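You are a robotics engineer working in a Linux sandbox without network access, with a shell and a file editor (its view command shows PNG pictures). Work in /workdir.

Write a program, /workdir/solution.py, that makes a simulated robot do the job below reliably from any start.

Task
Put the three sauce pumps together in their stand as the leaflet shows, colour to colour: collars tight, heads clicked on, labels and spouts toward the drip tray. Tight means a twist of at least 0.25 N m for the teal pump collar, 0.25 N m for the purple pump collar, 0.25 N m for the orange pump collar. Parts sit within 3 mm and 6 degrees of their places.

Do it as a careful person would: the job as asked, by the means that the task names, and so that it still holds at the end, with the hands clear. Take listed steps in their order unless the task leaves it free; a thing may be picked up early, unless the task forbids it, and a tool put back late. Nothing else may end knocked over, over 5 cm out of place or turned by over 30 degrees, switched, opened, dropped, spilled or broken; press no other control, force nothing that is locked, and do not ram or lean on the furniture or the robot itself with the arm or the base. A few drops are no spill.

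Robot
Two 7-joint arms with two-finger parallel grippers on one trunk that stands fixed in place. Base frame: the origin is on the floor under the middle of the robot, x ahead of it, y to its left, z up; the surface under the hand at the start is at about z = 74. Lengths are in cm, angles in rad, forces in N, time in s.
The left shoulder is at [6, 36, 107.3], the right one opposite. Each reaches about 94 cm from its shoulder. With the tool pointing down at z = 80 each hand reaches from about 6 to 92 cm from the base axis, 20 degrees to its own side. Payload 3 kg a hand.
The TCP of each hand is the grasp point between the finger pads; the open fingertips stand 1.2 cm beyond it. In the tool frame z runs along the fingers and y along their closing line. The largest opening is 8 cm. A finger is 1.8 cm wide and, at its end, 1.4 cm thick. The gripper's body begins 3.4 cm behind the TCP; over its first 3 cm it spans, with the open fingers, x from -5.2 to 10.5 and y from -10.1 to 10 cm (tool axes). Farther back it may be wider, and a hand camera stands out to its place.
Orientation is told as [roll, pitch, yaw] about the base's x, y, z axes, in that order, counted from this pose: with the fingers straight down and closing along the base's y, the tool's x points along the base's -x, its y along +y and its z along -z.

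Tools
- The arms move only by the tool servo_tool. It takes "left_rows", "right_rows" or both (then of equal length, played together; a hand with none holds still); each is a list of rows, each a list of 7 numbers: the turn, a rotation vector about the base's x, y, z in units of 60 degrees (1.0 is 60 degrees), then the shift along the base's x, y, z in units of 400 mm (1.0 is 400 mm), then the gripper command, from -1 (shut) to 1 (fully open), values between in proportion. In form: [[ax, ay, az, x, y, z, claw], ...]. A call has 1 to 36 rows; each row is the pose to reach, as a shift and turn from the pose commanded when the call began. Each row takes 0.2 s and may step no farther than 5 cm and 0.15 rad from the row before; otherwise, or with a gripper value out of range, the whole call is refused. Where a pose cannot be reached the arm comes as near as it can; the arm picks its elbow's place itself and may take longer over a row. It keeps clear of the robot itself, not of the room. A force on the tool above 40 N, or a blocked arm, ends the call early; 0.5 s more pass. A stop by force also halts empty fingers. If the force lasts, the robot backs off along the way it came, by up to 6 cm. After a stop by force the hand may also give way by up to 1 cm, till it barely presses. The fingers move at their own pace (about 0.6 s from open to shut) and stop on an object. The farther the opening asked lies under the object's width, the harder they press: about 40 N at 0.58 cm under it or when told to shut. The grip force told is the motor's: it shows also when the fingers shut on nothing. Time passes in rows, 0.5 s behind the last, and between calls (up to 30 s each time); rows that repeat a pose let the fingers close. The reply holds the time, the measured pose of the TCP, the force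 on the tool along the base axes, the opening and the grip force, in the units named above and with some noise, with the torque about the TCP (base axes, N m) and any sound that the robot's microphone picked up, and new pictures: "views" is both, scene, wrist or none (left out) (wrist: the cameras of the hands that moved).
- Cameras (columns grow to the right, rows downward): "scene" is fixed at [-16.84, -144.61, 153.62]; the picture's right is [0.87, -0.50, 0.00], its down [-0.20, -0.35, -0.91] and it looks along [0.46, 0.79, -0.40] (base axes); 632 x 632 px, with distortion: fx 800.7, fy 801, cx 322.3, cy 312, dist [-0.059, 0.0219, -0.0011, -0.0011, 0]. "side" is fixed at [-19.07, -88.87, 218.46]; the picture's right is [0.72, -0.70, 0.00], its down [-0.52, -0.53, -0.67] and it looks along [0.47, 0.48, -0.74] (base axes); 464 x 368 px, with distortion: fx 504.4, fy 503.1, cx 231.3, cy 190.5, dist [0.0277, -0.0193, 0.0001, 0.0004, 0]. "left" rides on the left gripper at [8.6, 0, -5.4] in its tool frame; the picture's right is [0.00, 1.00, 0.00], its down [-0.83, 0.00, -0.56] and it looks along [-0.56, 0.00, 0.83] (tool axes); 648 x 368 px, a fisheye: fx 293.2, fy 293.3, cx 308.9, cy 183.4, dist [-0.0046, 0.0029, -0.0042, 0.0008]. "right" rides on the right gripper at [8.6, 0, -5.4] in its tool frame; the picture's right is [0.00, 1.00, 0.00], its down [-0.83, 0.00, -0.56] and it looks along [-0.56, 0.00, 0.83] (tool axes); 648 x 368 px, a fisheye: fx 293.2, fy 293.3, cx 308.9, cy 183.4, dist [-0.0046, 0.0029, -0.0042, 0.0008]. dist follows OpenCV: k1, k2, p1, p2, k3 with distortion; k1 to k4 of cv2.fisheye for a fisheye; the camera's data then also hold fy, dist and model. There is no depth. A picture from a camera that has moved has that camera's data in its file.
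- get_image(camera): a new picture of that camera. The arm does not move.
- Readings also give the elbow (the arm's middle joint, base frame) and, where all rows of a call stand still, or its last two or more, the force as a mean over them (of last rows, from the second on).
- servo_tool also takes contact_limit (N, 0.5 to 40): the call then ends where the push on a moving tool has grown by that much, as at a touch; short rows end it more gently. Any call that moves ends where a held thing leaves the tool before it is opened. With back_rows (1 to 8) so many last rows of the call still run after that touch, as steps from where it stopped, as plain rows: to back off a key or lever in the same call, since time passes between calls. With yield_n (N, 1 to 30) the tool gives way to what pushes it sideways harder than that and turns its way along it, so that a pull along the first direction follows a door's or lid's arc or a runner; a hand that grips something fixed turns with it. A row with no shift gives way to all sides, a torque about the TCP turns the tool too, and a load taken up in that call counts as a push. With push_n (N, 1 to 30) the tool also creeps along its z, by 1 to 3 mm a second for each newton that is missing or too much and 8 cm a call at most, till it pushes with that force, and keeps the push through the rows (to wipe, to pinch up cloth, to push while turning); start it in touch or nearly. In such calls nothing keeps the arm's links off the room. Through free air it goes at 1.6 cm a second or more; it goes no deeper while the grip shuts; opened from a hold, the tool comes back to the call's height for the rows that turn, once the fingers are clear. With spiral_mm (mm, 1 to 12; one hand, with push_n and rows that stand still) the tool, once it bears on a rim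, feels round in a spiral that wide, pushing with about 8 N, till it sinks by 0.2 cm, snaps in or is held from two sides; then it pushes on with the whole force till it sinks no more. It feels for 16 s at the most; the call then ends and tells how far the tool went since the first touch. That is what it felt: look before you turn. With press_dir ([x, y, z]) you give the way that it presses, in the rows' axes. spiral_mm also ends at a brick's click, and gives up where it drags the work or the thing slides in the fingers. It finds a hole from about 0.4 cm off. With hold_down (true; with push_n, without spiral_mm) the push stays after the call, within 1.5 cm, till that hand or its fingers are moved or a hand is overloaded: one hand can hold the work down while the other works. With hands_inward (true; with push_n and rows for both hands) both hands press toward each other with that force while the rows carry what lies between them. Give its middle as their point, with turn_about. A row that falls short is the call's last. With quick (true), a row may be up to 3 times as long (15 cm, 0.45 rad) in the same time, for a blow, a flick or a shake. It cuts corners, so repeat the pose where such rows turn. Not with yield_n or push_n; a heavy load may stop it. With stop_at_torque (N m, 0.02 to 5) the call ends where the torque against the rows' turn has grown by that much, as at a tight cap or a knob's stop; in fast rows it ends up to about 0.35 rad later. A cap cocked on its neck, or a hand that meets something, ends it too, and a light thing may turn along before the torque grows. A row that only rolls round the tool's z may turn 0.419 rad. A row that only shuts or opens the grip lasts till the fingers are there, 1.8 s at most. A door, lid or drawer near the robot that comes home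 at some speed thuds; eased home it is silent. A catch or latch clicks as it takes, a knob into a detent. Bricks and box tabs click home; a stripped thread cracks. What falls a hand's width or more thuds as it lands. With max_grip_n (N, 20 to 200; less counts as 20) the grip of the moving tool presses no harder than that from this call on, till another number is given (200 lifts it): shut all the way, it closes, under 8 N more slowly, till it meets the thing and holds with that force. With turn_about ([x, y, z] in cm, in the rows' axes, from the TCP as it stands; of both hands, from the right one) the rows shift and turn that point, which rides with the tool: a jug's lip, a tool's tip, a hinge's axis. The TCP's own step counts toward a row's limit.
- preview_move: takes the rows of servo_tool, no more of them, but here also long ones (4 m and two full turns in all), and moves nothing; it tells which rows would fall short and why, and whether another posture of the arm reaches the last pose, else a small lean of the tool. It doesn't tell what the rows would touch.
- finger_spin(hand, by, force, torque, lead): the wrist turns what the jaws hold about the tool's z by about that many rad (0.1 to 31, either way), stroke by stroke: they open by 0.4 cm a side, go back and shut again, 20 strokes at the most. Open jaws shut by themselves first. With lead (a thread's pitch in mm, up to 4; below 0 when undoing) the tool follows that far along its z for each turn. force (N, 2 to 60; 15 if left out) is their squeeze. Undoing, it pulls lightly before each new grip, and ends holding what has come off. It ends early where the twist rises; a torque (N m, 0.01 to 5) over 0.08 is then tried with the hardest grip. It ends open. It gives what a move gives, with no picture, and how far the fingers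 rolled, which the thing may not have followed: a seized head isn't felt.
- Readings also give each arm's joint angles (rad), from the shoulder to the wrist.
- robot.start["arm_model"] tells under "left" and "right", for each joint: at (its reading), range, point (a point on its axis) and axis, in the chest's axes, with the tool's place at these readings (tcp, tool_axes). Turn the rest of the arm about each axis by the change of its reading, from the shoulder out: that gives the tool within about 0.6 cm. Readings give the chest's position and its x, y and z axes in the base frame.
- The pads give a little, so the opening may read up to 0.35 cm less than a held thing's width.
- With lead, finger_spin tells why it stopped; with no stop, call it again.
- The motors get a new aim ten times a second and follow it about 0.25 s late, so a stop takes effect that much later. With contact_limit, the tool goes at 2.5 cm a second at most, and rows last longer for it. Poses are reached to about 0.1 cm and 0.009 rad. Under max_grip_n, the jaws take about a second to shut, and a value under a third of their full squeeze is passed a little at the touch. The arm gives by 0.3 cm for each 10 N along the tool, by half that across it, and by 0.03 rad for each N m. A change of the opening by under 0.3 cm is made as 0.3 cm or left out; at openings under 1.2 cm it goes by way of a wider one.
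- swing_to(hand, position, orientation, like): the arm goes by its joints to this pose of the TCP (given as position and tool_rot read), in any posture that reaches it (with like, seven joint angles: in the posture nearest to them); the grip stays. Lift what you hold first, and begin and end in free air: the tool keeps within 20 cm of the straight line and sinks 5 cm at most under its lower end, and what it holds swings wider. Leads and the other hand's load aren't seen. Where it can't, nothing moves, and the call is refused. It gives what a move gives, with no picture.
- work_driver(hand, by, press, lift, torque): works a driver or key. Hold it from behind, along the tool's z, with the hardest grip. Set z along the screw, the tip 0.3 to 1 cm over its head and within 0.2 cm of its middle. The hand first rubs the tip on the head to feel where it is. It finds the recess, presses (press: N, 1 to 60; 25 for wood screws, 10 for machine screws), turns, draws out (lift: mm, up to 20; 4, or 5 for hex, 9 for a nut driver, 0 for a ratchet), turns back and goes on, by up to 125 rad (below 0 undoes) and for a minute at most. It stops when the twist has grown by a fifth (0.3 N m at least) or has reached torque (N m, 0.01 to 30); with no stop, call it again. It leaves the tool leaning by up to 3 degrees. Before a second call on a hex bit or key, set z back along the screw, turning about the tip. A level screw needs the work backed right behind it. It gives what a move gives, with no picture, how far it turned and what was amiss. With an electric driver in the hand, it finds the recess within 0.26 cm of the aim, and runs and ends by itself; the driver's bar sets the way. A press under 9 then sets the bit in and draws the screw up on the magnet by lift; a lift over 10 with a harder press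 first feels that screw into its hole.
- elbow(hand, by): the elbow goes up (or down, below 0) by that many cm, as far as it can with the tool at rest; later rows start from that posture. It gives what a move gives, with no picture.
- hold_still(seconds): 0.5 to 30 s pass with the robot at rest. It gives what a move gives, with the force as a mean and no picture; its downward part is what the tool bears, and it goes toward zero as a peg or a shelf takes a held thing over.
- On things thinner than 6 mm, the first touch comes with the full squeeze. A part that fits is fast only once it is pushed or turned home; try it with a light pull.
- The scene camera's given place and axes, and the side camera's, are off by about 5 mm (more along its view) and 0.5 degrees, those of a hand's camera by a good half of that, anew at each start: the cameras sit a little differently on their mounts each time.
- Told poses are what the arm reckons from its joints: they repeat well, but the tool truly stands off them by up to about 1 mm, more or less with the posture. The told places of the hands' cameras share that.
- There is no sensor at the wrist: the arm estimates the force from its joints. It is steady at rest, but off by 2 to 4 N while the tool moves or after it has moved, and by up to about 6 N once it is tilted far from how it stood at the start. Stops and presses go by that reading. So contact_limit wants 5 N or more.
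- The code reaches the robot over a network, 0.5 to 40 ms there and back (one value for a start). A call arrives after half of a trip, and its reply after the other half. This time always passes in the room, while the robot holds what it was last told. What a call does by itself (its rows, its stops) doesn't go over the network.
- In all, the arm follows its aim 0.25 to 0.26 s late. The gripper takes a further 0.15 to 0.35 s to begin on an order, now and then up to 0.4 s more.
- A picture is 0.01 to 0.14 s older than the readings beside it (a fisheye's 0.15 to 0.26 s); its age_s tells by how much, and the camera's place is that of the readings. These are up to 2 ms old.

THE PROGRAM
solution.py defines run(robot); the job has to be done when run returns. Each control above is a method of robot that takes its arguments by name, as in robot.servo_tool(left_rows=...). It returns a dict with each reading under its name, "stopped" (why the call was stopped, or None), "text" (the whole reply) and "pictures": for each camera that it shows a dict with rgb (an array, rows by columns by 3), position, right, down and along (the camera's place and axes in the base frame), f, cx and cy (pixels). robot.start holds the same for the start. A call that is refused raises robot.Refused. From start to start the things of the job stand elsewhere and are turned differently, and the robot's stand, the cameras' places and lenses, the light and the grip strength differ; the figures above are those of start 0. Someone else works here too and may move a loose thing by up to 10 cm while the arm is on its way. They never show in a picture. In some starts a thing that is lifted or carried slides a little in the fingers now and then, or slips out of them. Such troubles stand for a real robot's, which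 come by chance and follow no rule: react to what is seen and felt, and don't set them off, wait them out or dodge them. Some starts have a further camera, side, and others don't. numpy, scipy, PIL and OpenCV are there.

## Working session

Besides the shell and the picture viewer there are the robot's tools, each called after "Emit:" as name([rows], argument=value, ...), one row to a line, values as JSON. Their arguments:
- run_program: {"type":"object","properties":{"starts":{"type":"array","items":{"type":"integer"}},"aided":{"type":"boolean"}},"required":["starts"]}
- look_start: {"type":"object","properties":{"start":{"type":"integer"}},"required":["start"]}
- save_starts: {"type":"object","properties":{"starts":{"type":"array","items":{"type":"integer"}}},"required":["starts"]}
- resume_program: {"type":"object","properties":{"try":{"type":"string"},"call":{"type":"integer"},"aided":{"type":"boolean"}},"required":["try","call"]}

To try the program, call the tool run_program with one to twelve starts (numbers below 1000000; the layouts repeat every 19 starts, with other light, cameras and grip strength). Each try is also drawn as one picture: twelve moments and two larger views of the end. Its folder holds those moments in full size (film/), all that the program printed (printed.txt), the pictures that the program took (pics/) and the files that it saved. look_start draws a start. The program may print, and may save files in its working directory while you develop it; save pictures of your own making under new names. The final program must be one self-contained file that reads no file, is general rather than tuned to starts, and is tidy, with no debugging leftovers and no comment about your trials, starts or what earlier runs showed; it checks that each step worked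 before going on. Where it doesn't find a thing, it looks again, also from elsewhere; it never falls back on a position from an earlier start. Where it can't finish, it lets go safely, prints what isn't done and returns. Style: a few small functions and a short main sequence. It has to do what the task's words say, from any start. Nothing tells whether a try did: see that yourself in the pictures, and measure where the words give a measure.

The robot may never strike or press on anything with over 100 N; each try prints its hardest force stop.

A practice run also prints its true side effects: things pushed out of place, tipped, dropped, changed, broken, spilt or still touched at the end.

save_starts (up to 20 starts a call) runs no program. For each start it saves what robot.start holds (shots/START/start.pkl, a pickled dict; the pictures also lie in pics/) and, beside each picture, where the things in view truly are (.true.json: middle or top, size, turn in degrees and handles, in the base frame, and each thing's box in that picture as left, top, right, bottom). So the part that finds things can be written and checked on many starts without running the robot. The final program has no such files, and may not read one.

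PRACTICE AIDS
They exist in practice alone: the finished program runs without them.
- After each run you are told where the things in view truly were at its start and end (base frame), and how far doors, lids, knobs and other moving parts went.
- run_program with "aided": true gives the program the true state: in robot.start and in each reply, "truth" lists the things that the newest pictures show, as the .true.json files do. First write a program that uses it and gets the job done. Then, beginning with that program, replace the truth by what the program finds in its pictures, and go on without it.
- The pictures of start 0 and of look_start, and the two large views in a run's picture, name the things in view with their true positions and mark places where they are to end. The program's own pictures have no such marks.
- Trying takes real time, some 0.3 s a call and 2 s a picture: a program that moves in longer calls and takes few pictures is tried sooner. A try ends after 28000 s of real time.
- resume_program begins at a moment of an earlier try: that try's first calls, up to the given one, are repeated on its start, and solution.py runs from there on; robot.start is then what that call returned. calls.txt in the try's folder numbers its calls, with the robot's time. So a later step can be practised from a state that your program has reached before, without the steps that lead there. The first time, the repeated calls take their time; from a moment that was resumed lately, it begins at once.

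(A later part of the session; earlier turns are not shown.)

```bash
cd /workdir; wc -l src/*; cat src/e_scene.py; cat build.sh
```

```text
  221 src/a_geometry.py
  194 src/b_vision.py
  167 src/c_search.py
  165 src/d_arm.py
  189 src/e_scene.py
  158 src/f_plan.py
  335 src/g_steps.py
 1429 total


# ---------------------------------------------------------------- the scene

AROUND = (180, 108, 36, -36, -108)
FOUND = {'stand': .55, 'tray': .5, 'bottle': .48, 'tube': .45, 'collar': .62, 'head': .62}


class Scene:
    def __init__(self, robot):
        self.right, self.left = self.arms = Arm(robot, 'right'), Arm(robot, 'left')
        self.stand, self.rack, self.leaflet = Thing('stand'), Thing('rack'), Thing('leaflet')
        self.parts = [Thing('tray')] + [Thing('bottle') for _ in COLOURS]
        self.parts += [Thing(kind, colour) for kind in ('tube', 'collar', 'head') for colour in COLOURS]

    def every(self, *kinds):
        return [part for kind in kinds for part in self.parts if part.kind == kind]

    def part(self, kind, colour):
        return next(part for part in self.every(kind) if part.colour == colour)

    def known(self, but=None):
        return [t for t in (self.stand, self.rack, self.leaflet, *self.parts) if t.pose is not None and t is not but]

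    def seat(self, part, stand=None):
        """Where the part belongs."""
        x, y = (-3.55, 0) if part.kind == 'tray' else (3.1, POCKET_Y[part.colour])
        return (self.stand.pose if stand is None else stand) @ shift(x, y, SEAT_Z[part.kind])

    def at_seat(self, part, above=0.0, aside=.4, lean=4.5, askew=4.0):
        """Whether the part is seen to be where it belongs, within these bounds in cm and degrees."""
        if not part.views or part.kind == 'bottle' and not part.labelled:
            return False
        miss, period = inverse(self.seat(part, part.views[-1].arm.stand)) @ part.pose, SYMMETRY[part.kind]
        twist = abs((heading(miss) + period / 2) % period - period / 2) if period > 90 else 0
        return np.hypot(*miss[:2, 3]) < aside and -.4 < miss[2, 3] < above + SNUG[part.kind] and tilt(miss) < lean and twist <= askew

    def perched(self, part):
        """Whether a collar or head is on its pump, so that it needs no more than setting straight and fastening."""
        return part.kind in REST and self.at_seat(part, REST[part.kind] + .2, 3, 14, 180)

    def use(self, arm):
        """Get the other arm out of the way, and this arm's elbow up if it has swung aside or round."""
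        for other in self.arms:
            if other is not arm and np.linalg.norm(offset(other.pose, other.home)[:3]) > 2:
                other.travel(other.home)
        if abs(arm.swivel) > 1.5:
            arm.travel(arm.home)
            arm.call('swing_to', hand=arm.name, position=arm.home[:3, 3].tolist(), orientation=[0, 0, 0], like=HOME_JOINTS)
            log('   unwound', arm.swivel)
        elif abs(arm.swivel) > .7:
            arm.call('elbow', hand=arm.name, by=30)
            log('   elbow', arm.swivel)
        return arm

    def viewpoint(self, arm, target, azimuth, distance):
        """A pose from which the camera looks down at the target, from that side as far as the arm gets there."""
        for elevation, aside in itertools.product((56, 64, 72, 80, 90), (0, 30, -30)):
            camera = carry(shift(*target) @ turn('zy', azimuth + aside, -elevation), [distance, 0, 0])
            pose = arm.lifted(shift(*camera) @ tool(azimuth + aside + 180, 60 - elevation) @ shift(*-CAMERA))
            if arm.spare(pose) > 1 and clearance(carry(pose, hand_skin(8)), self.known()) > 1.5:
                return pose

    def survey(self, target, distance, azimuths, arm=None):
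        """Pictures of a place from several sides."""
        arm = arm or (self.left if target[1] > 0 else self.right)
        poses = [self.viewpoint(arm, target, azimuth, distance) for azimuth in azimuths]
        poses = sorted((pose for pose in poses if pose is not None), key=lambda pose: arm.split(pose)[1])
        if not poses:
            raise Trouble('no view of that place is within reach')
        if arm.split(arm.pose)[1] > arm.split(poses[len(poses) // 2])[1]:
            poses.reverse()
        arm.opening, views = 8.0, []
        for pose in poses:
            self.use(arm).travel(pose)
            views.append(arm.look())
        return views

    def find_stand(self, views):
        for centre in ((65, 0), (65, 25), (65, -25), None):
            score, pose = search(self.stand, views, [35, -50, TABLE + .6], [95, 50, TABLE + 2.1], [])
            log('stand', round(score, 2), err(self.stand, pose))
            if score > FOUND['stand']:
                self.stand.pose = shift(*pose[:2, 3], TABLE) @ turn('z', heading(pose))
                return
            if centre:
                views = self.survey([*centre, TABLE], 36, (180, 130, -130))
        raise Trouble('the stand is not to be seen')

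    def calibrate(self, arm):
        views = self.survey(self.stand.middle, 24, (180, 100, -100, 20 * arm.side), arm)
        self.stand.pose = arm.stand = levelled(calibrate(self.stand, arm, views))
        log('calibrated', arm.name, err(self.stand), offset(np.eye(4), arm.mount) * [1, 1, 1, 57, 57, 57], support(self.stand.looks(), self.stand.pose, views))

    def sight_stand(self, views):
        """The stand's pose in these pictures; both arms follow it if it has been pushed along."""
        was, looks = views[-1].arm.stand, self.stand.looks()
        steps, degrees = ((0, -.6, .6), 1.5) if len(views) > 1 else ((0,), .2)
        poses = [fit(looks, was @ shift(x, y), views, spread([.2, .2, .02], [.03, .03, degrees]), (5, 3, 2, 2))
                 for x in steps for y in steps]
        score, pose = max(((support(looks, pose, views), pose) for pose in poses), key=first)
        pose = shift(*pose[:2, 3], TABLE) @ turn('z', heading(pose))
        log('   stand', round(score, 2), err(self.stand, pose))
        if score > FOUND['stand'] and abs(carry(pose, STAND[0]) - carry(was, STAND[0])).max() > .2:
            log('   drift', offset(was, pose))
            for arm in self.arms:
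                self.stand.pose = arm.stand = pose @ inverse(was) @ arm.stand
        return pose

    def match(self, part, views, centre, radius):
        top = {'tray': 4.5, 'bottle': 13.5, 'tube': 15}.get(part.kind, 6)
        if np.linalg.norm(centre[:2] - self.stand.middle[:2]) < radius + 8:
            top = max(top, SEAT_Z[part.kind] + part.solid.high[2] + 1)
        return search(part, views, [*centre[:2] - radius, TABLE], [*centre[:2] + radius, TABLE + top], self.known(part))

    def scan(self, parts, centre, radius):
        """Look for the parts around that place, and again from nearer where a match is doubtful."""
        views = self.survey([*centre[:2], TABLE + 4], 18 + .65 * radius, AROUND)
        for part in parts:
            shown, (score, pose) = views, self.match(part, views, centre, radius)
            log('scan', part, round(score, 2), err(part, pose))
            if FOUND[part.kind] * .6 < score and (score < FOUND[part.kind] + .1 or tilt(pose) > 3):
                middle = carry(pose, part.solid.corners.mean(0))
                shown = self.survey(middle, 24, (180, 90, 0, -90))
                score, pose = max(self.match(part, shown, middle, 4 + (part.solid.high - part.solid.low).max() / 2),
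                                  refine(part, pose, shown, True), key=first)
                log('  near', part, round(score, 2), err(part, pose))
            if score > FOUND[part.kind]:
                part.pose, part.views = right_way_up(pose, shown) if part.kind == 'collar' else pose, shown

    def inspect(self, part, views):
        """Refit a part in the stand; tell whether the pictures show it there."""
        pose = fit(part.looks(), part.pose, views, spread(1, 15))
        score = support(part.looks(), pose, views)
        log('inspect', part, round(score, 2), err(part, pose))
        part.pose, part.views = (pose, views) if score > FOUND[part.kind] else (part.pose, [])
        return bool(part.views)

    def find(self, part):
        """Look where the part was last, then around that place, then all over the table."""
        places = [(carry(self.stand.pose, [x, y, 0]), 26) for x, y in ((-6, 0), (-2, 32), (-2, -30), (-25, 20), (-25, -20))]
        if part.pose is not None:
            if np.linalg.norm((part.pose - self.stand.pose)[:2, 3]) < 11 and part.pose[2, 3] < TABLE + SEAT_Z[part.kind] + 2:
                views = self.survey(part.middle, 22, (180, 110, -110))
                self.sight_stand(views)
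                if self.inspect(part, views):
                    return
            last = part.middle
            places = [(last, 14 + 9 * (part.kind == 'tray'))] + sorted(places, key=lambda p: np.linalg.norm(p[0] - last))
        part.pose, part.labelled, part.staged = None, False, False
        for centre, radius in places:
            self.scan([part], centre, radius)
            if part.views:
                return
        raise Trouble(f'the {part} is not to be seen')

    def identify(self, bottle):
        """Find the bottle's label, looking at each of its sides if need be."""
        score, colour, pose = read_label(bottle.pose, bottle.views)
        if score < .55:
            bottle.views = bottle.views + self.survey(bottle.middle, 22, heading(bottle.pose) + np.arange(0, 360, 90))
            score, colour, pose = read_label(refine(bottle, bottle.pose, bottle.views, True)[1], bottle.views)
        log('label', colour, round(score, 2))
        namesakes = [other for other in self.every('bottle') if other is not bottle and other.colour == colour]
        if score > .3 and not any(other.seated for other in namesakes):
            for other in namesakes:
                other.colour, other.pose, other.views, other.labelled = bottle.colour, None, [], False
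            bottle.colour, bottle.pose, bottle.labelled = colour, pose, True

    def place_rack(self):
        """The rack stands under the tubes that hang in it."""
        tubes = [tube.pose[:3, 3] for tube in self.every('tube') if tube.views and tube.pose[2, 3] > TABLE + 9]
        if len(tubes) > 1:
            along = np.linalg.svd(tubes - np.mean(tubes, axis=0))[2][0]
            dx, dy, _ = along * np.sign(along @ self.stand.pose[:3, 1])
            self.rack.pose = shift(*np.mean(tubes, axis=0)) @ turn('z', np.degrees(np.arctan2(dy, dx)) - 90)

    def explore(self):
        """Find the stand, and with each hand's camera the parts on its side of the stand."""
        self.find_stand([arm.look() for arm in self.arms])
        self.leaflet.pose = self.stand.pose
        self.calibrate(self.right)
        self.scan(self.every('collar', 'head', 'tube'), carry(self.stand.pose, [0, -30, 0]), 22)
        self.place_rack()
        self.calibrate(self.left)
        self.scan(self.every('bottle', 'tray'), carry(self.stand.pose, [-2, 32, 0]), 26)
        for bottle in self.every('bottle'):
            if bottle.views:
                self.identify(bottle)
#!/bin/bash
# usage: build.sh [extra files...]  -> solution.py
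cd /workdir; cat src/[a-z]_*.py "$@" > solution.py; python -c "import ast;ast.parse(open('solution.py').read())" && wc -l solution.py
```

```bash
cd /workdir; cat src/g_steps.py
```

```text
# ---------------------------------------------------------------- handling

def confirm(part, view):
    """Refit a loose part with one more picture, which has to show it about where it was."""
    looks, was = part.looks(), part.pose
    fresh = fit(looks, was, [view], spread([1, 1, .02], [.1, .1, 10]), pivot=shift(*part.middle))
    old, new = (support(looks, pose, [view]) for pose in (was, fresh))
    moved = np.linalg.norm(carry(fresh @ inverse(was), part.middle) - part.middle)
    log('   confirm', np.round([old, new], 2), round(moved, 2))
    if max(old, new) < FOUND[part.kind] * .65 or moved > .6 and new > old + .15:
        part.views = []
        raise Trouble(f'the {part} is not where it was')
    if len(part.views) > 2 and moved > .25 and new > old + .25:     # nudged since the older pictures
        part.pose, part.views = fresh, []
    part.views = part.views[-7:] + [view]
    if part.kind in REST and was[2, 3] > TABLE + 8:                 # held by its pump
        pose = fit(looks, part.pose, part.views, spread([.3, .3, .06], [1, 1, 6]), (5, 3, 2, 2))
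    else:
        pose = refine(part, part.pose, part.views, reaches=(5, 3, 2, 2))[1]
    is_round = SYMMETRY[part.kind] < 90                             # its turn can't be seen, so the planned one stays
    part.pose = pose @ turn('z', -heading(inverse(was) @ pose)) if is_round else pose
    log('   refit', err(part))


def take(scene, arm, part, grasp):
    """Close in on the part, looking twice on the way, and grip it."""
    scene.use(arm).opening, lead = grasp.opening, grasp.lead
    tips = carry(backed(part.pose @ grasp.pose, lead, lead), np.concatenate(fingers(grasp.opening)))[:, 2].min()
    over = lead + max(0, carry(part.pose, part.solid.corners)[:, 2].max() + 1.6 - tips)
    for way in (over + 7, over):
        arm.travel(backed(part.pose @ grasp.pose, way, lead))
        confirm(part, arm.look())
    goal, part.views, arm.lead = part.pose @ grasp.pose, [], lead
    arm.move(backed(goal, over, lead))
    for aim in [goal] if goal[2, 2] < -.99 else [backed(goal, lead, lead), goal]:
        if arm.feel(aim, 8, step=.45) > .35:
            arm.missed.append(goal)
            raise Trouble(f'the fingers met something over the {part}')
    arm.grip(0, 20 if part.kind == 'tube' else 45)
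    log('   grip', arm.width, arm.force)
    if not max(grasp.width - .5, .08) < arm.width < grasp.width + .35:
        raise Trouble(f'the fingers missed the {part}')
    unsquared = offset(np.eye(4), inverse(arm.pose) @ part.pose @ grasp.pose) * [1, 0, 1, 0, 1, 0]
    arm.load = Load(part, grasp, nudged(np.eye(4), unsquared) @ inverse(grasp.pose), arm.width)
    if lead > 3:                    # out from under the rack, where it could not be put back from above
        arm.load.origin = shift(*bare_spot(scene, part)[:3, 3]) @ grounded(part, part.pose)
        arm.move(backed(arm.pose, lead, lead), step=1.5)


def sight_load(arm, view):
    """Measure how the part sits in the hand, where it may have slid or swung."""
    load, kind, looks = arm.load, arm.load.part.kind, arm.load.part.looks()
    doubt = spread([.06, .04, .3], [.5, .5 if kind == 'tube' else 4, 6 if kind == 'head' else .5])
    slides = [shift(z=z) @ turn('y', pitch) for z in (0, .5, 1.1) for pitch in ((0,) if kind == 'tube' else (0, 8, -8))]
    slides += [turn('z', yaw) for yaw in (9, -9) if kind == 'head']
    found = []
    for index, slide in enumerate(slides):
        pose = fit(looks, arm.pose @ slide @ load.hold, [view], doubt, (10, 8, 5, 4, 3), arm.pose, bleed=2)
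        found.append((support(looks, pose, [view]) - .12 * (index > 0), inverse(arm.pose) @ pose))
    score, hold = max(found, key=first)
    moved = np.linalg.norm(carry(hold, load.part.solid.corners) - carry(load.hold, load.part.solid.corners), axis=1).max()
    log('   in hand', round(found[0][0], 2), round(score, 2), round(moved, 2), offset(np.eye(4), hold @ inverse(load.hold)) * [1, 1, 1, 57, 57, 57], 'was', err(load.part, arm.pose @ load.hold), 'now', err(load.part, arm.pose @ hold))
    if score > FOUND[kind] * .6:
        load.hold = hold if moved > .4 else nudged(load.hold, offset(load.hold, hold) / 2)


def sight_swing(scene, arm):
    """Measure how far a held tube has swung between the fingers, by where its tip shows against the bare table."""
    load = arm.load
    arm.travel(shift(*(bare_spot(scene, load.part) - arm.pose @ load.hold)[:3, 3] + [0, 0, 13]) @ arm.pose)
    view = arm.look()
    probes = box([-.1, 0, .1], [0], np.r_[np.linspace(-4, -8.6, 8), np.linspace(-9, -10, 8)]).reshape(3, 16, 3)

    def shown(hold):
        values = view.sample('pale', carry(arm.pose @ hold, probes))[0]
        return values[:, :8].mean() - values[:, 8:].mean()
    hold = max((shift(z=.45) @ turn('y', swing) @ shift(z=-.45) @ load.hold for swing in range(-30, 31)), key=shown)
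    log('   swing', round(shown(hold), 2), 'was', err(load.part, arm.pose @ load.hold), 'now', err(load.part, arm.pose @ hold))
    if shown(hold) > .5:
        load.hold = hold


def sight_seat(scene, part, view):
    """Where the part has to go, as this picture shows it."""
    stand = scene.sight_stand([view])
    seat = scene.seat(part, stand)
    if part.kind in REST:
        under = scene.part('tube' if part.kind == 'collar' else 'collar', part.colour)
        pose = fit(under.looks(), scene.seat(under, stand), [view], spread([.15, .15, .03], .1), (5, 3, 2, 2))
        log('   under', round(support(under.looks(), pose, [view]), 2), err(under, pose))
        seat[:2, 3] = pose[:2, 3]
    return seat


def withdraw(arm):
    """Open the fingers a little, and draw the hand away."""
    load, arm.load = arm.load, None
    if load:
        load.part.pose = arm.pose @ load.hold
    arm.grip(load.grasp.opening if load else arm.opening or max(arm.width + 1.3, 2.4))
    arm.move(backed(arm.pose, arm.lead, arm.lead), arm.lifted(backed(arm.pose, arm.lead + 3, arm.lead)), step=2.5)


def let_go(arm):
    """Leave the part, and see where it has come to rest."""
    part = arm.load.part
    withdraw(arm)
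    view = arm.look()
    pose = fit(part.looks(), part.pose, [view], spread([.2, .2, .1], [1.5, 1.5, 6]))
    score = support(part.looks(), pose, [view])
    log('   let go', round(score, 2), offset(part.pose, pose) * [1, 1, 1, 57, 57, 57], err(part, pose))
    if score > FOUND[part.kind] * .8:
        part.pose, part.views = pose, [view]


def put_down(arm, place):
    load = arm.load
    height = 3 + (ENTRY['tube'] if load.part.kind == 'tube' else 0)
    arm.travel(shift(z=height) @ place @ inverse(load.hold))
    sight_load(arm, arm.look())
    arm.move(shift(z=height - 1.5) @ place @ inverse(load.hold))
    if arm.feel(place @ inverse(load.hold), 7, 1.0) > .9:
        arm.move(shift(z=2) @ arm.pose)
        raise Trouble(f'something is in the way under the {load.part}')
    let_go(arm)


def insert(scene, arm, twist):
    """Bring the held part over its seat and lower it in; if it catches, push, and then feel round for the hole."""
    load, part = arm.load, arm.load.part
    entry, rest, snug = ENTRY[part.kind], REST.get(part.kind, 0), SNUG[part.kind]
    enough = snug + .2 if part.kind == 'collar' else snug           # its thread draws a collar down the rest
    for ahead in (0, .25, -.25):
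        if ahead and part.kind == 'tube':
            sight_swing(scene, arm)
        arm.travel(shift(z=entry + 1.6) @ scene.seat(part, arm.stand) @ twist @ inverse(load.hold))
        view = arm.look()
        sight_load(arm, view)
        goal = shift(z=rest) @ sight_seat(scene, part, view) @ twist @ inverse(load.hold)
        goal[:2, 3] += ahead * goal[:2, 2]          # in a tilted hand, the part's place along the fingers is least sure
        arm.move(shift(z=entry + .7 - rest) @ goal)
        gap = arm.feel(goal, 7, .7)
        for least, means in ((snug, {}), (enough, {'spiral_mm': 4})):
            if least < gap < 5.6:
                arm.servo([arm.pose] * 10, push_n=9, press_dir=[0, 0, -1], **means)
                gap = arm.feel(shift(z=goal[2, 3] - arm.pose[2, 3]) @ arm.pose, 7, .4)
        if gap <= enough:
            return
        arm.move(shift(z=entry + 1.6 - rest - gap) @ arm.pose, step=1.5)
    raise Trouble(f'the {part} does not go in')


def straighten(scene, arm, yaw):
    """Turn a held part that is on its pump, and set the pump upright in its pocket if it leans."""
    now, wanted = arm.load.part.pose, scene.seat(arm.load.part, arm.stand)
    place = wanted if np.hypot(*(now - wanted)[:2, 3]) > .4 else now
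    arm.move(shift(*place[:2, 3], now[2, 3]) @ turn('z', yaw) @ inverse(arm.load.hold), step=1)
    arm.feel(arm.pose, 7, .6)


def square(arm):
    """Whether the hand stands on the held collar's axis, as it must for turning it."""
    wanted = inverse(FASTENING['collar'][0].pose)[:3, 3]
    return tilt(arm.pose @ tool()) < 2.5 and (abs(arm.load.hold[:3, 3] - wanted) < [.25, .25, .4]).all()


def tighten(scene, arm):
    """Screw the held collar down; it is fast once it has taken the whole twist."""
    load, arm.load = arm.load, None
    stopped = arm.call('finger_spin', hand=arm.name, by=22, force=20, torque=TWIST, lead=3.0)['stopped'] or ''
    log('   spin', stopped, arm.pose[:3, 3], round((arm.pose @ load.hold - scene.seat(load.part))[2, 3], 2))
    load.part.fastened = 'torque asked for' in stopped
    arm.load = Load(load.part, load.grasp, inverse(arm.pose) @ scene.seat(load.part, arm.stand), 0)


def click(arm):
    """Press the held head down till it snaps on, and ease off; fingers under its top stay low, to sink clear as they open."""
    for force in (20,) if arm.load.part.fastened else (20, 30):
        reply = arm.servo([arm.pose] * 14, push_n=force, press_dir=[0, 0, -1])
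        log('   click', arm.pose[:3, 3], arm.force, reply['stopped'])
        if 'heard' in reply['text']:
            break
    arm.load.part.fastened = True
    arm.servo([arm.pose] * 2)
    log('   after', arm.pose[:3, 3], arm.force)
    if arm.force[2] > 6:
        cm_per_newton = .055 if tilt(arm.pose @ tool()) < 60 else .02
        arm.servo([shift(z=cm_per_newton * arm.force[2]) @ arm.pose] * 3)
        log('   eased', arm.pose[:3, 3], arm.force)


def seat(scene, part, way):
    """Take the part to its seat, unless it is on it already, and fasten it if the grasp allows."""
    log('seat', part, way.arm.name, round(way.cost, 1), way.arm.split(part.pose @ way.grasp.pose)[:2], way.arm.split(way.goal @ way.grasp.pose)[:2])
    arm, perched = way.arm, scene.perched(part)
    take(scene, arm, part, way.grasp)
    if not perched:
        part.fastened = False
        insert(scene, arm, inverse(scene.seat(part)) @ way.goal)
    else:
        straighten(scene, arm, heading(way.goal))
    if part.kind == 'collar' and (perched or square(arm)):
        tighten(scene, arm)
    if part.kind == 'head':
        click(arm)
    let_go(arm)


def stage(scene, part, way):
    """Put the part where it is easier to get at."""
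    log('stage', part, way.arm.name, round(way.cost, 1), way.arm.split(part.pose @ way.grasp.pose)[:2], way.goal[:3, 3])
    take(scene, way.arm, part, way.grasp)
    put_down(way.arm, way.goal)
    part.staged = True
    if part.toppled:
        scene.inspect(part, scene.survey(part.middle, 22, (180, 100, -100)))


def make_room(scene, part):
    """Put aside a loose neighbour that keeps the hands from the part."""
    for other in blockers(scene, part):
        way = plan_staging(scene, other)
        if way:
            return stage(scene, other, way)
    part.views = []
    raise Trouble(f'no hand can get at the {part}')


def advance(scene, part):
    """Take the next step with this part."""
    if not part.views:
        return scene.find(part)
    if part.kind == 'bottle' and not part.labelled:
        scene.identify(part)
    if len(part.views) < 3 and not scene.perched(part) and np.hypot(*(part.pose - scene.stand.pose)[:2, 3]) < 11:
        return scene.find(part)
    if scene.perched(part):
        way = plan_fastening(scene, part)
    else:
        way = plan_seating(scene, part) if part.kind != 'bottle' or part.labelled else None
    detour = plan_staging(scene, part) if not way or way.cost > 5.5 and not scene.perched(part) else None
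    if way and not (detour and detour.cost < way.cost - 1.5):
        seat(scene, part, way)
    elif detour:
        stage(scene, part, detour)
    else:
        make_room(scene, part)


def recover(scene):
    """Put back what a hand holds, and draw the hands clear."""
    for arm in scene.arms:
        try:
            if arm.load:
                put_down(arm, arm.load.origin)
        except Trouble as trouble:
            print(trouble)
        try:
            if arm.load or arm.opening == 0 or arm.lifted(arm.pose)[2, 3] > arm.pose[2, 3] + .5:
                withdraw(arm)
        except Trouble as trouble:
            print(trouble)


def attempt(scene, step, *arguments):
    try:
        step(scene, *arguments)
    except Trouble as trouble:
        log('TROUBLE', trouble)
        print(trouble)
        recover(scene)
        return False
    return True


def deliver(scene, part):
    """Go on with a part till it is seen in its place, and fast."""
    troubles = 0
    for _ in range(20):
        part.seated = scene.at_seat(part) and (part.fastened or part.kind not in REST)
        if part.seated or troubles > 5:
            log('DONE' if part.seated else 'GIVEN UP', part, part.pose is not None and err(part))
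            return
        troubles += not attempt(scene, advance, part)


def clear_the_way(scene):
    """Collars and heads that the hands could not get at beside standing bottles are put aside first."""
    for part in scene.every('collar', 'head'):
        way = part.views and hemmed_in(scene, part) and plan_staging(scene, part)
        if way:
            attempt(scene, stage, part, way)


def ready(scene, part):
    """Whether the parts that go under this one are in place."""
    below = list(SEAT_Z)[1:list(SEAT_Z).index(part.kind)]
    return all(any(other.seated and other.colour == part.colour for other in scene.every(kind)) for kind in below)


def assemble(scene):
    for kind in SEAT_Z:
        if kind == 'bottle':
            clear_the_way(scene)
        for part in sorted(scene.every(kind), key=lambda part: (not (kind == 'head' and part.toppled), POCKET_Y.get(part.colour, np.inf))):
            if ready(scene, part):
                deliver(scene, part)


def review(scene):
    """Look the finished stand over, and put right what has not stayed."""
    views = scene.survey(scene.stand.middle + [0, 0, 7], 27, (180, 135, -135))
    scene.sight_stand(views)
    for part in scene.every('head'):
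        if part.seated:
            scene.inspect(part, views)
            deliver(scene, part)


def park(scene):
    for arm in scene.arms:
        arm.travel(arm.home)


def run(robot):
    _note(robot.start)
    scene = Scene(robot)
    if any(attempt(scene, Scene.explore) for _ in range(3)):
        assemble(scene)
        attempt(scene, review)
    attempt(scene, park)
    undone = [str(part) for part in scene.parts if not part.seated]
    print('Not done: ' + ', '.join(undone) if undone else 'All three pumps stand assembled.')
```

```bash
cd /workdir; cat src/f_plan.py; cat dev/off.py; cat tmp/state.py; cat dev/resume.py
```

```text
# ---------------------------------------------------------------- planning

Grasp = namedtuple('Grasp', 'pose width opening cost lead', defaults=[3.0])
Plan = namedtuple('Plan', 'cost arm grasp goal')


def pinch(tip, yaw, pitch, aside=0.0):
    """The tool over a thing's axis, or that far to the camera's side of it, with the fingertips at that height."""
    height = tip + 1.2 * np.cos(np.radians(pitch)) + .9 * np.sin(np.radians(abs(pitch)))
    return turn('z', yaw) @ shift(-aside, 0, height) @ tool(0, pitch)


def edgewise(height, radius, width):
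    """Grasps that pinch a disc by its two faces, with the TCP that far from its axis."""
    return [Grasp(turn('z', roll) @ shift(radius, 0, height) @ turn('yz', -90, side), width, width + 1.4, 3, 7.0)
            for roll in range(0, 360, 10) for side in (90, -90)]


def leaning(pitch):
    """The cost and lead of a grasp with that pitch; the steep ones reach in under the rack."""
    return (3.5, 7.0) if pitch < -47 else (abs(pitch) / 25, 3.0)


FASTENING = {   # square on, as turning and pressing want it
    'collar': [Grasp(pinch(1.2, yaw, 0), 3.9, 5.2, 0) for yaw in range(0, 360, 15)],
    'head': [Grasp(pinch(1.2, yaw, 0), 2.55, 4.0, 0) for yaw in (0, 180)]}
GRASPS = {
    'tray': [Grasp(turn('z', wall) @ shift(-2.3, y) @ pinch(.68, yaw, 0), .3, 2.4, abs(y))
             for wall in (0, 180) for y in (0, 2, -2, 4, -4) for yaw in (90, -90)],
    'bottle': [Grasp(shift(z=7.9) @ tool(yaw, pitch), 5.2, 6.6, abs(pitch) / 40 + (yaw != 0) * .3)
               for yaw in range(0, 360, 90) for pitch in (0, 10, -10, 20, -20, 30, -30, 45, -45, 55, -55, 65, -65)],
    'tube': [Grasp(pinch(.45, yaw, pitch), 1.3, 3.0, abs(pitch) / 30)
             for yaw in range(0, 360, 15) for pitch in (0, 10, 20, 30, -20, 45, -45)],
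    'collar': FASTENING['collar'] + [
        Grasp(pinch(tip, yaw, pitch, aside), 3.9, 5.2, .6 + abs(aside) + (tip > 1) + leaning(pitch)[0], leaning(pitch)[1])
        for yaw in range(0, 360, 15)
        for tip, pitch, aside in (*itertools.product([.8], (12, 20, 28), (0, .4)), (1.35, 0, 0), (1.1, -58, -.9), (.8, -54, -.9),
                                  *itertools.product([.8], (45, -15, -30, -45, -48, -54), [0]))],
    'head': [Grasp(pinch(tip, back + side * yaw, pitch, aside * (1 if back else -1)), 2.55, 4.0,
                   yaw / 60 + 3 * aside + (tip > 1.2) + leaning(pitch)[0], leaning(pitch)[1])
             for back in (0, 180) for yaw, aside in ((0, 0), (15, 0), (30, 0), (45, .25), (62, .75)) for side in (1, -1)
             for pitch, tip in ((0, 1.2), *itertools.product((12, 22, -15, -30, -48, -55), [1]), (0, 1.4), (14, 1.35), (-14, 1.35))]}
FALLEN = {      # for parts that lie on their side or their top; a head is taken by its stem, clear of its wider top
    'bottle': [Grasp(shift(z=height) @ tool(yaw, side * pitch), 5.2, 6.6, 0) for yaw in range(0, 360, 90) for side in (1, -1)
               for height, pitch in ((7.9, 35), (7.9, 45), (7.9, 55), (7, 65), (6, 78), (5.4, 90), (3, 90), (4, 115))],
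    'tube': [Grasp(pinch(.45, yaw, pitch, .4 * np.sign(pitch)), 1.3, 3.0, 0)
             for yaw in range(0, 360, 15) for pitch in (40, -40, 55, -55, 70, -70, 85, -85)] + [
        Grasp(shift(z=height) @ tool(yaw, side * pitch) @ shift(z=-back), width, width + 1.3, 2.5, 5.0)
        for height, width, back in ((3.1, .78, .7), (-1.6, 1.7, .5), (-5, .6, .8), (-7.7, .6, .88))
        for yaw in range(0, 360, 10) for side in (1, -1) for pitch in (45, 65, 90, 115, 135)] + edgewise(.1, 2.13, .2),
    'collar': [Grasp(shift(z=1) @ tool(yaw, side * pitch) @ shift(z=-.5), 3.9, 5.2, 0)
               for yaw in range(0, 360, 15) for side in (1, -1) for pitch in (45, 65, 90, 115, 135)] + [
        grasp._replace(pose=OVER @ grasp.pose) for grasp in GRASPS['collar']] + edgewise(1, 1.5, 2),
    'head': [Grasp(turn('z', roll) @ shift(z=height) @ turn('x', side * swing) @ tool(yaw) @ shift(z=-.65), 1.74, 3.0, cost,
                   7.0 if swing == 140 else 3.0)
             for swing, height, cost in ((90, .15, 0), (79, -.07, .3), (69, -.3, 1.1), (120, 0, 1), (140, .1, 2), (180, .4, 0))
             for side in (1, -1) for roll in (0, 11, -11) for yaw in (90, -90)] + [
        grasp._replace(pose=shift(z=1.3) @ turn('y', skew) @ grasp.pose, cost=3 + abs(skew) / 15)
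        for skew in (0, 22, -22) for radius in (.3, .65) for grasp in edgewise(0, radius, 2.6)]}
LEANS = {       # from upright, at which a part can be put on the table, and its rolls about its own axis
    'tray': ((0,), (0, 180)), 'bottle': ((0, 90), range(0, 360, 90)), 'tube': ((83,), range(0, 360, 15)),
    'collar': ((0, 97, 180), range(0, 360, 15)), 'head': ((0, 90, 180), (90, 270))}


def grasps_for(part):
    return (FALLEN if part.toppled and part.kind in FALLEN else GRASPS)[part.kind]


def effort(arm, part, place, grasp, obstacles):
    """How awkward it is for the hand to get at the part in that place, and away; infinite where it can't."""
    pose = place @ grasp.pose
    spare = min(arm.spare(pose), arm.spare(shift(z=max(CRUISE + 6 - pose[2, 3], 6)) @ pose))
    if spare < 0 or pose[2, 2] > .05:
        return np.inf
    hand = hand_skin(grasp.opening)
    points = np.concatenate([carry(backed(pose, way, grasp.lead), hand) for way in np.arange(0, grasp.lead + 6.1, 1.5)])
    if clearance(points, [Thing(part.kind, pose=place)], .05) < 0 and part.kind != 'tray':
        return np.inf
    if pose[2, 2] > -.99 and (grasp.lead == 3 or place is not part.pose):
        points = np.concatenate([points] + [carry(shift(z=z) @ pose, hand) for z in (1.5, 3, 4.5, 6, 9)])
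    floor = min(TABLE + BOARD, carry(place, part.solid.corners)[:, 2].min())
    boards = [Thing('board', pose=thing.pose) for thing in obstacles if thing.kind == 'rack']
    room = clearance(points, [thing for thing in obstacles if np.hypot(*(thing.middle - pose[:3, 3])[:2]) < 45])
    room = min(room, carry(pose, BODY_SKIN)[:, 2].min() - floor)
    if room < .1 or points[:, 2].min() < floor or clearance(points, boards, .05) < 0:
        return np.inf
    swing, yaw, middle = arm.split(pose)
    missed = sum(1 + 2 * (np.linalg.norm(offset(pose, other)[3:]) < .35) for other in arm.missed if np.hypot(*(pose - other)[:2, 3]) < 7)
    return 1.5 * missed + .6 / room + 4 / (spare + 1) + ((yaw - middle - 25 * arm.side) / 130) ** 2 + 2 * swing @ swing


def plan(scene, part, goals, grasps):
    """The easiest way to take the part where it lies and to set it down at one of the goals, or None."""
    plans, obstacles = [], scene.known(part)
    for arm in scene.arms:
        efforts = {}
        for grasp in grasps:
            taking = grasp.cost + effort(arm, part, part.pose, grasp, obstacles)
            for goal in goals if taking < np.inf else ():
                key = ((goal @ grasp.pose).round(2) + 0).tobytes()
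                if key not in efforts:
                    efforts[key] = effort(arm, part, goal, grasp, obstacles)
                plans.append(Plan(taking + efforts[key], arm, grasp, goal))
    return min((option for option in plans if option.cost < np.inf), key=first, default=None)


def plan_seating(scene, part):
    """A toppled head may go on facing any way, and is turned afterwards."""
    headings = range(0, 360, 15 if part.kind == 'head' and part.toppled else SYMMETRY[part.kind])
    return plan(scene, part, [scene.seat(part) @ turn('z', yaw) for yaw in headings], grasps_for(part))


def plan_fastening(scene, part):
    return plan(scene, part, [part.pose if part.kind == 'collar' else scene.seat(part)], FASTENING[part.kind])


def grounded(part, pose):
    """The pose, shifted so that the part rests on the origin."""
    corners = carry(pose, part.solid.corners)
    return shift(*-(corners.min(0) + corners.max(0))[:2] / 2, -corners[:, 2].min()) @ pose


def bare_spot(scene, part):
    """A place on the table in front of the stand, away from the other things."""
    spots = [scene.stand.pose @ shift(x, y) for x in (-19, -24) for y in (0, -4, 4, -9, 9)]
    return max(spots, key=lambda spot: clearance(carry(spot, [[0, 0, 1]]), scene.known(part), 11, -np.inf))


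def plan_staging(scene, part):
    """Put the part on the bare table: upright if it can be, or else with its top toward the robot."""
    (leans, rolls), headings = LEANS[part.kind], (0,) if part.kind == 'tray' else range(-75, 76, 30)
    spot, best = bare_spot(scene, part), None
    for lean in (lean for lean in leans if lean < tilt(part.pose) + (-45 if part.staged else 45)):
        if not best or best.cost > 7.5:
            goals = [spot @ grounded(part, turn('zyz', yaw, -lean, roll)) for yaw in headings for roll in rolls]
            way = plan(scene, part, goals, grasps_for(part))
            best = way if way and (not best or way.cost < best.cost - 3) else best
    return best


def easiest_grasp(scene, part, obstacles):
    return min((Plan(grasp.cost + effort(arm, part, part.pose, grasp, obstacles), arm, grasp, None)
                for arm in scene.arms for grasp in grasps_for(part)), key=first)


def blockers(scene, part):
    """The loose parts that stand in the way of the grasp which would be the easiest without them."""
    loose = [other for other in scene.parts if other is not part and other.views and not (other.seated or scene.perched(other))]
    way = easiest_grasp(scene, part, [thing for thing in scene.known(part) if thing not in loose])
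    return [other for other in loose if way.cost < np.inf and effort(way.arm, part, part.pose, way.grasp, [other]) == np.inf]


def hemmed_in(scene, part):
    """Whether the hands could hardly get at a loose collar or head once the bottles stand in the stand."""
    later = [Thing(kind, colour, scene.seat(Thing(kind, colour))) for kind in ('bottle', 'tube') for colour in COLOURS]
    return easiest_grasp(scene, part, later + [t for t in scene.known(part) if t.kind not in ('bottle', 'tube')]).cost > 4
import pickle,sys,time,glob
for f in sorted(glob.glob('/workdir/src/[abc]_*.py')): exec(compile(open(f).read(),f,'exec'))
sys.path.insert(0,'/workdir'); from tools import tile
np.set_printoptions(precision=2,suppress=True,linewidth=220)
class FakeArm:
    def __init__(s): s.mount=np.eye(4)
def mkview(p,arm):
    arm.pose=shift(*p['p']); arm.pose[:3,:3]=p['R']; arm.width=p['width']
    v=View(p,arm); v.tag=p.get('tag'); return v
def survey(s):
    P=pickle.load(open(f'/workdir/data/survey{s}.pkl','rb'))
    arms={'left':FakeArm(),'right':FakeArm()}
    T={}
    for p in P:
        for t in p['truth']: T[t['name']]=t
    return [mkview(p,arms[p['hand']]) for p in P],arms,T
NAMES={'bottle':'{} tasting bottle','collar':'{} pump collar','head':'{} pump head','tube':'{} pump tube','tray':'steel drip tray','stand':'pump stand'}
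MID={'bottle':[0,0,5.4],'collar':[0,0,1],'head':[-2.35,0,1.3],'tube':[0,0,-2.4],'tray':[0,0,.8],'stand':[0,0,1.5]}
def true_pose(T,kind,colour=None):
    t=T[NAMES[kind].format(colour)]
    return shift(*t['centre'])@turn('z',t['yaw']+90)@shift(*-np.array(MID[kind])), t['tilt']
def draw(v,items,base=None,scale=2):
    im=v.rgb if base is None else cv2.cvtColor((v.channel(base)*255).astype(np.uint8),cv2.COLOR_GRAY2RGB)
    im=cv2.resize(im,None,fx=scale,fy=scale,interpolation=cv2.INTER_CUBIC)
    for looks,pose in items:
        P,N,d,w=edges(looks,pose,v,3)
        for uv,dd,ww in zip(v.project(P),d,w):
            cv2.circle(im,tuple(((uv+.5)*scale-.5).round().astype(int)),1,(0,255,0) if abs(dd)<1.5 and ww>.25 else (255,0,0),-1)
    return im
def loadv(folder,ns,arms=None,use_mount=False):
    """views saved by the dev hooks"""
    arms=arms or {'left':FakeArm(),'right':FakeArm()}; V=[]
    for n in ns:
        p=pickle.load(open(f'{folder}/v/{n:03d}.pkl','rb')); p['rgb']=cv2.imdecode(p['png'],1)
        v=mkview(p,arms[p['hand']]); v.n=n; v.p=p; v.T={t['name']:t for t in (p['truth'] or [])}; V.append(v)
        if use_mount: v.arm.mount=p['mount']
    return V,arms
STATE = dict(stand=(72, 1), rack=(82.77, -29.1, 2), arms=1, do=['teal collar'],
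             loose={'teal collar': (83.5, -35.3, 75.2), 'teal head': (68.5, -20, 75.2), 'purple head': (66.2, -29.7, 75.2), 'orange head': (66.5, -37.5, 75.2)})

def run(robot):
    """Resume with the state told by hand: STATE = dict(stand=(x,y), rack=(x,y,yaw), seated=[...], loose={name:(x,y,z)})"""
    _note(robot.start)
    scene = Scene(robot)
    scene.stand.pose = scene.leaflet.pose = shift(*STATE['stand'], TABLE)
    scene.rack.pose = shift(*STATE['rack'][:2], TABLE + RACK_TOP) @ turn('z', STATE['rack'][2])
    for b, c in zip(scene.every('bottle'), COLOURS): b.colour = c
    for arm in scene.arms:
        arm.opening = max(arm.width, 1)
        arm.stand = scene.stand.pose
    for p in scene.parts:
        if str(p) not in STATE['loose']:
            p.pose, p.seated, p.labelled, p.fastened = scene.seat(p), True, True, True
        else:
            p.pose = shift(*STATE['loose'][str(p)])
    for arm in scene.arms[:STATE.get('arms', 2)]:
        scene.calibrate(arm)
    for p in scene.parts:
        if not p.seated and str(p) in STATE.get('do', STATE['loose']):
            if not p.views: attempt(scene, Scene.find, p)
    for p in scene.parts:
        if not p.seated and str(p) in STATE.get('do', STATE['loose']):
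            deliver(scene, p)
    attempt(scene, park)
    print([str(p) for p in scene.parts if not p.seated])
```

```bash
cd /workdir; cat runs/030_start162/log.txt | head -60; ls runs/030_start162/v
```

```text
 694.3 c-1 v0       [right p=[ 80.99 -30.48  95.71] w=7.98 F=[-1.8 -0.1 -1.4]] ['taken']
 694.3 c0 v0       [left p=[ 45.01  47.99 105.01] w=5.19 F=[ 0.7  2.  -0.3]] ['taken']
 707.4 c8 v4 calibrated right [71.97  1.   75.49] yaw -0.0 tilt 0.0 ERR [-0.03  0.   -0.01] yaw -0.0 truetilt 0 [ 0.1   0.36 -0.73 -0.15 -0.18 -0.19] 0.72192384685686
 726.2 c18 v9 scan teal collar 0.58 [ 83.51 -35.28  76.2 ] yaw -3.5 tilt 0.0 ERR [0.01 0.02 0.  ] yaw 0.0 truetilt 0
 741.7 c26 v13   near teal collar 0.53 [ 83.52 -35.3   76.2 ] yaw -10.0 tilt 0.0 ERR [0.02 0.   0.  ] yaw 0.0 truetilt 0
 759.4 c36 v18 scan teal collar 0.73 [ 83.53 -35.34  76.2 ] yaw 3.0 tilt 0.0 ERR [ 0.03 -0.04  0.  ] yaw 0.0 truetilt 0
 759.4 c36 v18 seat teal collar right 14.0 (array([-0.2 , -0.92,  0.  ]), np.float64(168.0484090255284)) (array([-0.24, -0.91,  0.  ]), np.float64(164.99764117531143))
 767.4 c38 v19    confirm [0.37 0.38] 0.07
 767.4 c38 v19 TROUBLE the teal collar is not where it was
 771.4 c41 v19       [right p=[ 74.77 -33.49  94.4 ] w=5.19 F=[-2.3  2.7  0.9]] ['right hand out of reach, approached as far as the arm can: row 1']
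 771.4 c41 v19    elbow -0.449
 787.2 c50 v23       [right p=[ 77.31 -35.32  95.65] w=7.98 F=[-1.6  2.2 -1.1]] ['right hand out of reach, approached as far as the arm can: row 1']
 787.2 c50 v23    elbow -0.417
 790.9 c52 v24 scan teal collar 0.58 [ 83.49 -35.28  76.2 ] yaw -120.7 tilt 0.0 ERR [-0.01  0.02  0.  ] yaw 0.0 truetilt 0
 806.4 c60 v28   near teal collar 0.53 [ 83.48 -35.31  76.2 ] yaw -3.5 tilt 0.0 ERR [-0.02 -0.01  0.  ] yaw 0.0 truetilt 0
 823.4 c70 v33 scan teal collar 0.72 [ 83.53 -35.33  76.2 ] yaw 1.9 tilt 0.0 ERR [ 0.03 -0.03  0.  ] yaw 0.0 truetilt 0
 823.4 c70 v33 seat teal collar right 14.2 (array([-0.21, -0.92,  0.  ]), np.float64(166.86523643789053)) (array([-0.24, -0.91,  0.  ]), np.float64(164.99764117531143))
 838.0 c73 v34    confirm [0.36 0.38] 0.07
 838.0 c73 v34 TROUBLE the teal collar is not where it was
 858.8 c85 v39 scan teal collar 0.59 [ 83.51 -35.29  76.2 ] yaw -2.2 tilt 0.0 ERR [0.01 0.01 0.  ] yaw 0.0 truetilt 0
 874.4 c93 v43   near teal collar 0.53 [ 83.49 -35.31  76.2 ] yaw 76.1 tilt 0.0 ERR [-0.01 -0.01  0.  ] yaw 0.0 truetilt 0
 891.4 c103 v48 scan teal collar 0.74 [ 83.55 -35.34  76.2 ] yaw 1.4 tilt 0.0 ERR [ 0.05 -0.04  0.  ] yaw 0.0 truetilt 0
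 891.4 c103 v48 seat teal collar right 14.3 (array([-0.22, -0.92,  0.  ]), np.float64(166.43518394170738)) (array([-0.24, -0.91,  0.  ]), np.float64(164.99764117531143))
 906.0 c106 v49    confirm [0.36 0.38] 0.08
 906.0 c106 v49 TROUBLE the teal collar is not where it was
 927.1 c118 v54 scan teal collar 0.58 [ 83.51 -35.29  76.2 ] yaw -6.3 tilt 0.0 ERR [0.01 0.01 0.  ] yaw 0.0 truetilt 0
 942.6 c126 v58   near teal collar 0.53 [ 83.51 -35.31  76.2 ] yaw -14.4 tilt 0.0 ERR [ 0.01 -0.01  0.  ] yaw 0.0 truetilt 0
 959.6 c136 v63 scan teal collar 0.73 [ 83.55 -35.35  76.2 ] yaw 0.5 tilt 0.0 ERR [ 0.05 -0.05  0.  ] yaw 0.0 truetilt 0
 959.6 c136 v63 seat teal collar right 14.6 (array([-0.24, -0.91,  0.  ]), np.float64(165.4875403539476)) (array([-0.24, -0.91,  0.  ]), np.float64(164.99764117531143))
 974.3 c139 v64    confirm [0.29 0.38] 0.1
 974.3 c139 v64 TROUBLE the teal collar is not where it was
 995.1 c151 v69 scan teal collar 0.58 [ 83.52 -35.28  76.2 ] yaw -51.3 tilt 0.0 ERR [0.02 0.02 0.  ] yaw 0.0 truetilt 0
1010.3 c159 v73   near teal collar 0.53 [ 83.5 -35.3  76.2] yaw -161.8 tilt 0.0 ERR [ 0. -0.  0.] yaw 0.0 truetilt 0
1014.5 c162 v74       [right p=[ 80.52 -27.83 102.21] w=7.98 F=[-1.9  0.3  1.3]] ['right hand out of reach, approached as far as the arm can: row 1']
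1014.5 c162 v74    elbow 0.22
1028.5 c170 v78 scan teal collar 0.74 [ 83.54 -35.33  76.2 ] yaw 0.6 tilt 0.0 ERR [ 0.04 -0.03  0.  ] yaw 0.0 truetilt 0
1028.5 c170 v78 seat teal collar right 14.4 (array([-0.23, -0.91,  0.  ]), np.float64(165.62980584949307)) (array([-0.24, -0.91,  0.  ]), np.float64(164.99764117531143))
1042.0 c173 v79    confirm [0.35 0.38] 0.08
1042.0 c173 v79 TROUBLE the teal collar is not where it was
1063.1 c185 v84 scan teal collar 0.57 [ 83.51 -35.29  76.2 ] yaw 116.0 tilt 0.0 ERR [0.01 0.01 0.  ] yaw 0.0 truetilt 0
1078.3 c193 v88   near teal collar 0.53 [ 83.51 -35.3   76.2 ] yaw -161.0 tilt 0.0 ERR [0.01 0.   0.  ] yaw 0.0 truetilt 0
1095.2 c203 v93 scan teal collar 0.73 [ 83.54 -35.34  76.2 ] yaw 1.9 tilt 0.0 ERR [ 0.04 -0.04  0.  ] yaw 0.0 truetilt 0
1095.2 c203 v93 seat teal collar right 14.2 (array([-0.21, -0.92,  0.  ]), np.float64(166.94930793682371)) (array([-0.24, -0.91,  0.  ]), np.float64(164.99764117531143))
1108.7 c206 v94    confirm [0.37 0.38] 0.07
1108.7 c206 v94 TROUBLE the teal collar is not where it was
1111.2 c208 v94 GIVEN UP teal collar [ 83.54 -35.34  76.2 ] yaw 1.9 tilt 0.0 ERR [ 0.04 -0.04  0.  ] yaw 0.0 truetilt 0
001.pkl
002.pkl
003.pkl
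004.pkl
005.pkl
006.pkl
007.pkl
008.pkl
009.pkl
010.pkl
011.pkl
012.pkl
013.pkl
014.pkl
015.pkl
016.pkl
017.pkl
018.pkl
019.pkl
020.pkl
021.pkl
022.pkl
023.pkl
024.pkl
025.pkl
026.pkl
027.pkl
028.pkl
029.pkl
030.pkl
031.pkl
032.pkl
033.pkl
034.pkl
035.pkl
036.pkl
037.pkl
038.pkl
039.pkl
040.pkl
041.pkl
042.pkl
043.pkl
044.pkl
045.pkl
046.pkl
047.pkl
048.pkl
049.pkl
050.pkl
051.pkl
052.pkl
053.pkl
054.pkl
055.pkl
056.pkl
057.pkl
058.pkl
059.pkl
060.pkl
061.pkl
062.pkl
063.pkl
064.pkl
065.pkl
066.pkl
067.pkl
068.pkl
069.pkl
070.pkl
071.pkl
072.pkl
073.pkl
074.pkl
075.pkl
076.pkl
077.pkl
078.pkl
079.pkl
080.pkl
081.pkl
082.pkl
083.pkl
084.pkl
085.pkl
086.pkl
087.pkl
088.pkl
089.pkl
090.pkl
091.pkl
092.pkl
093.pkl
094.pkl
```

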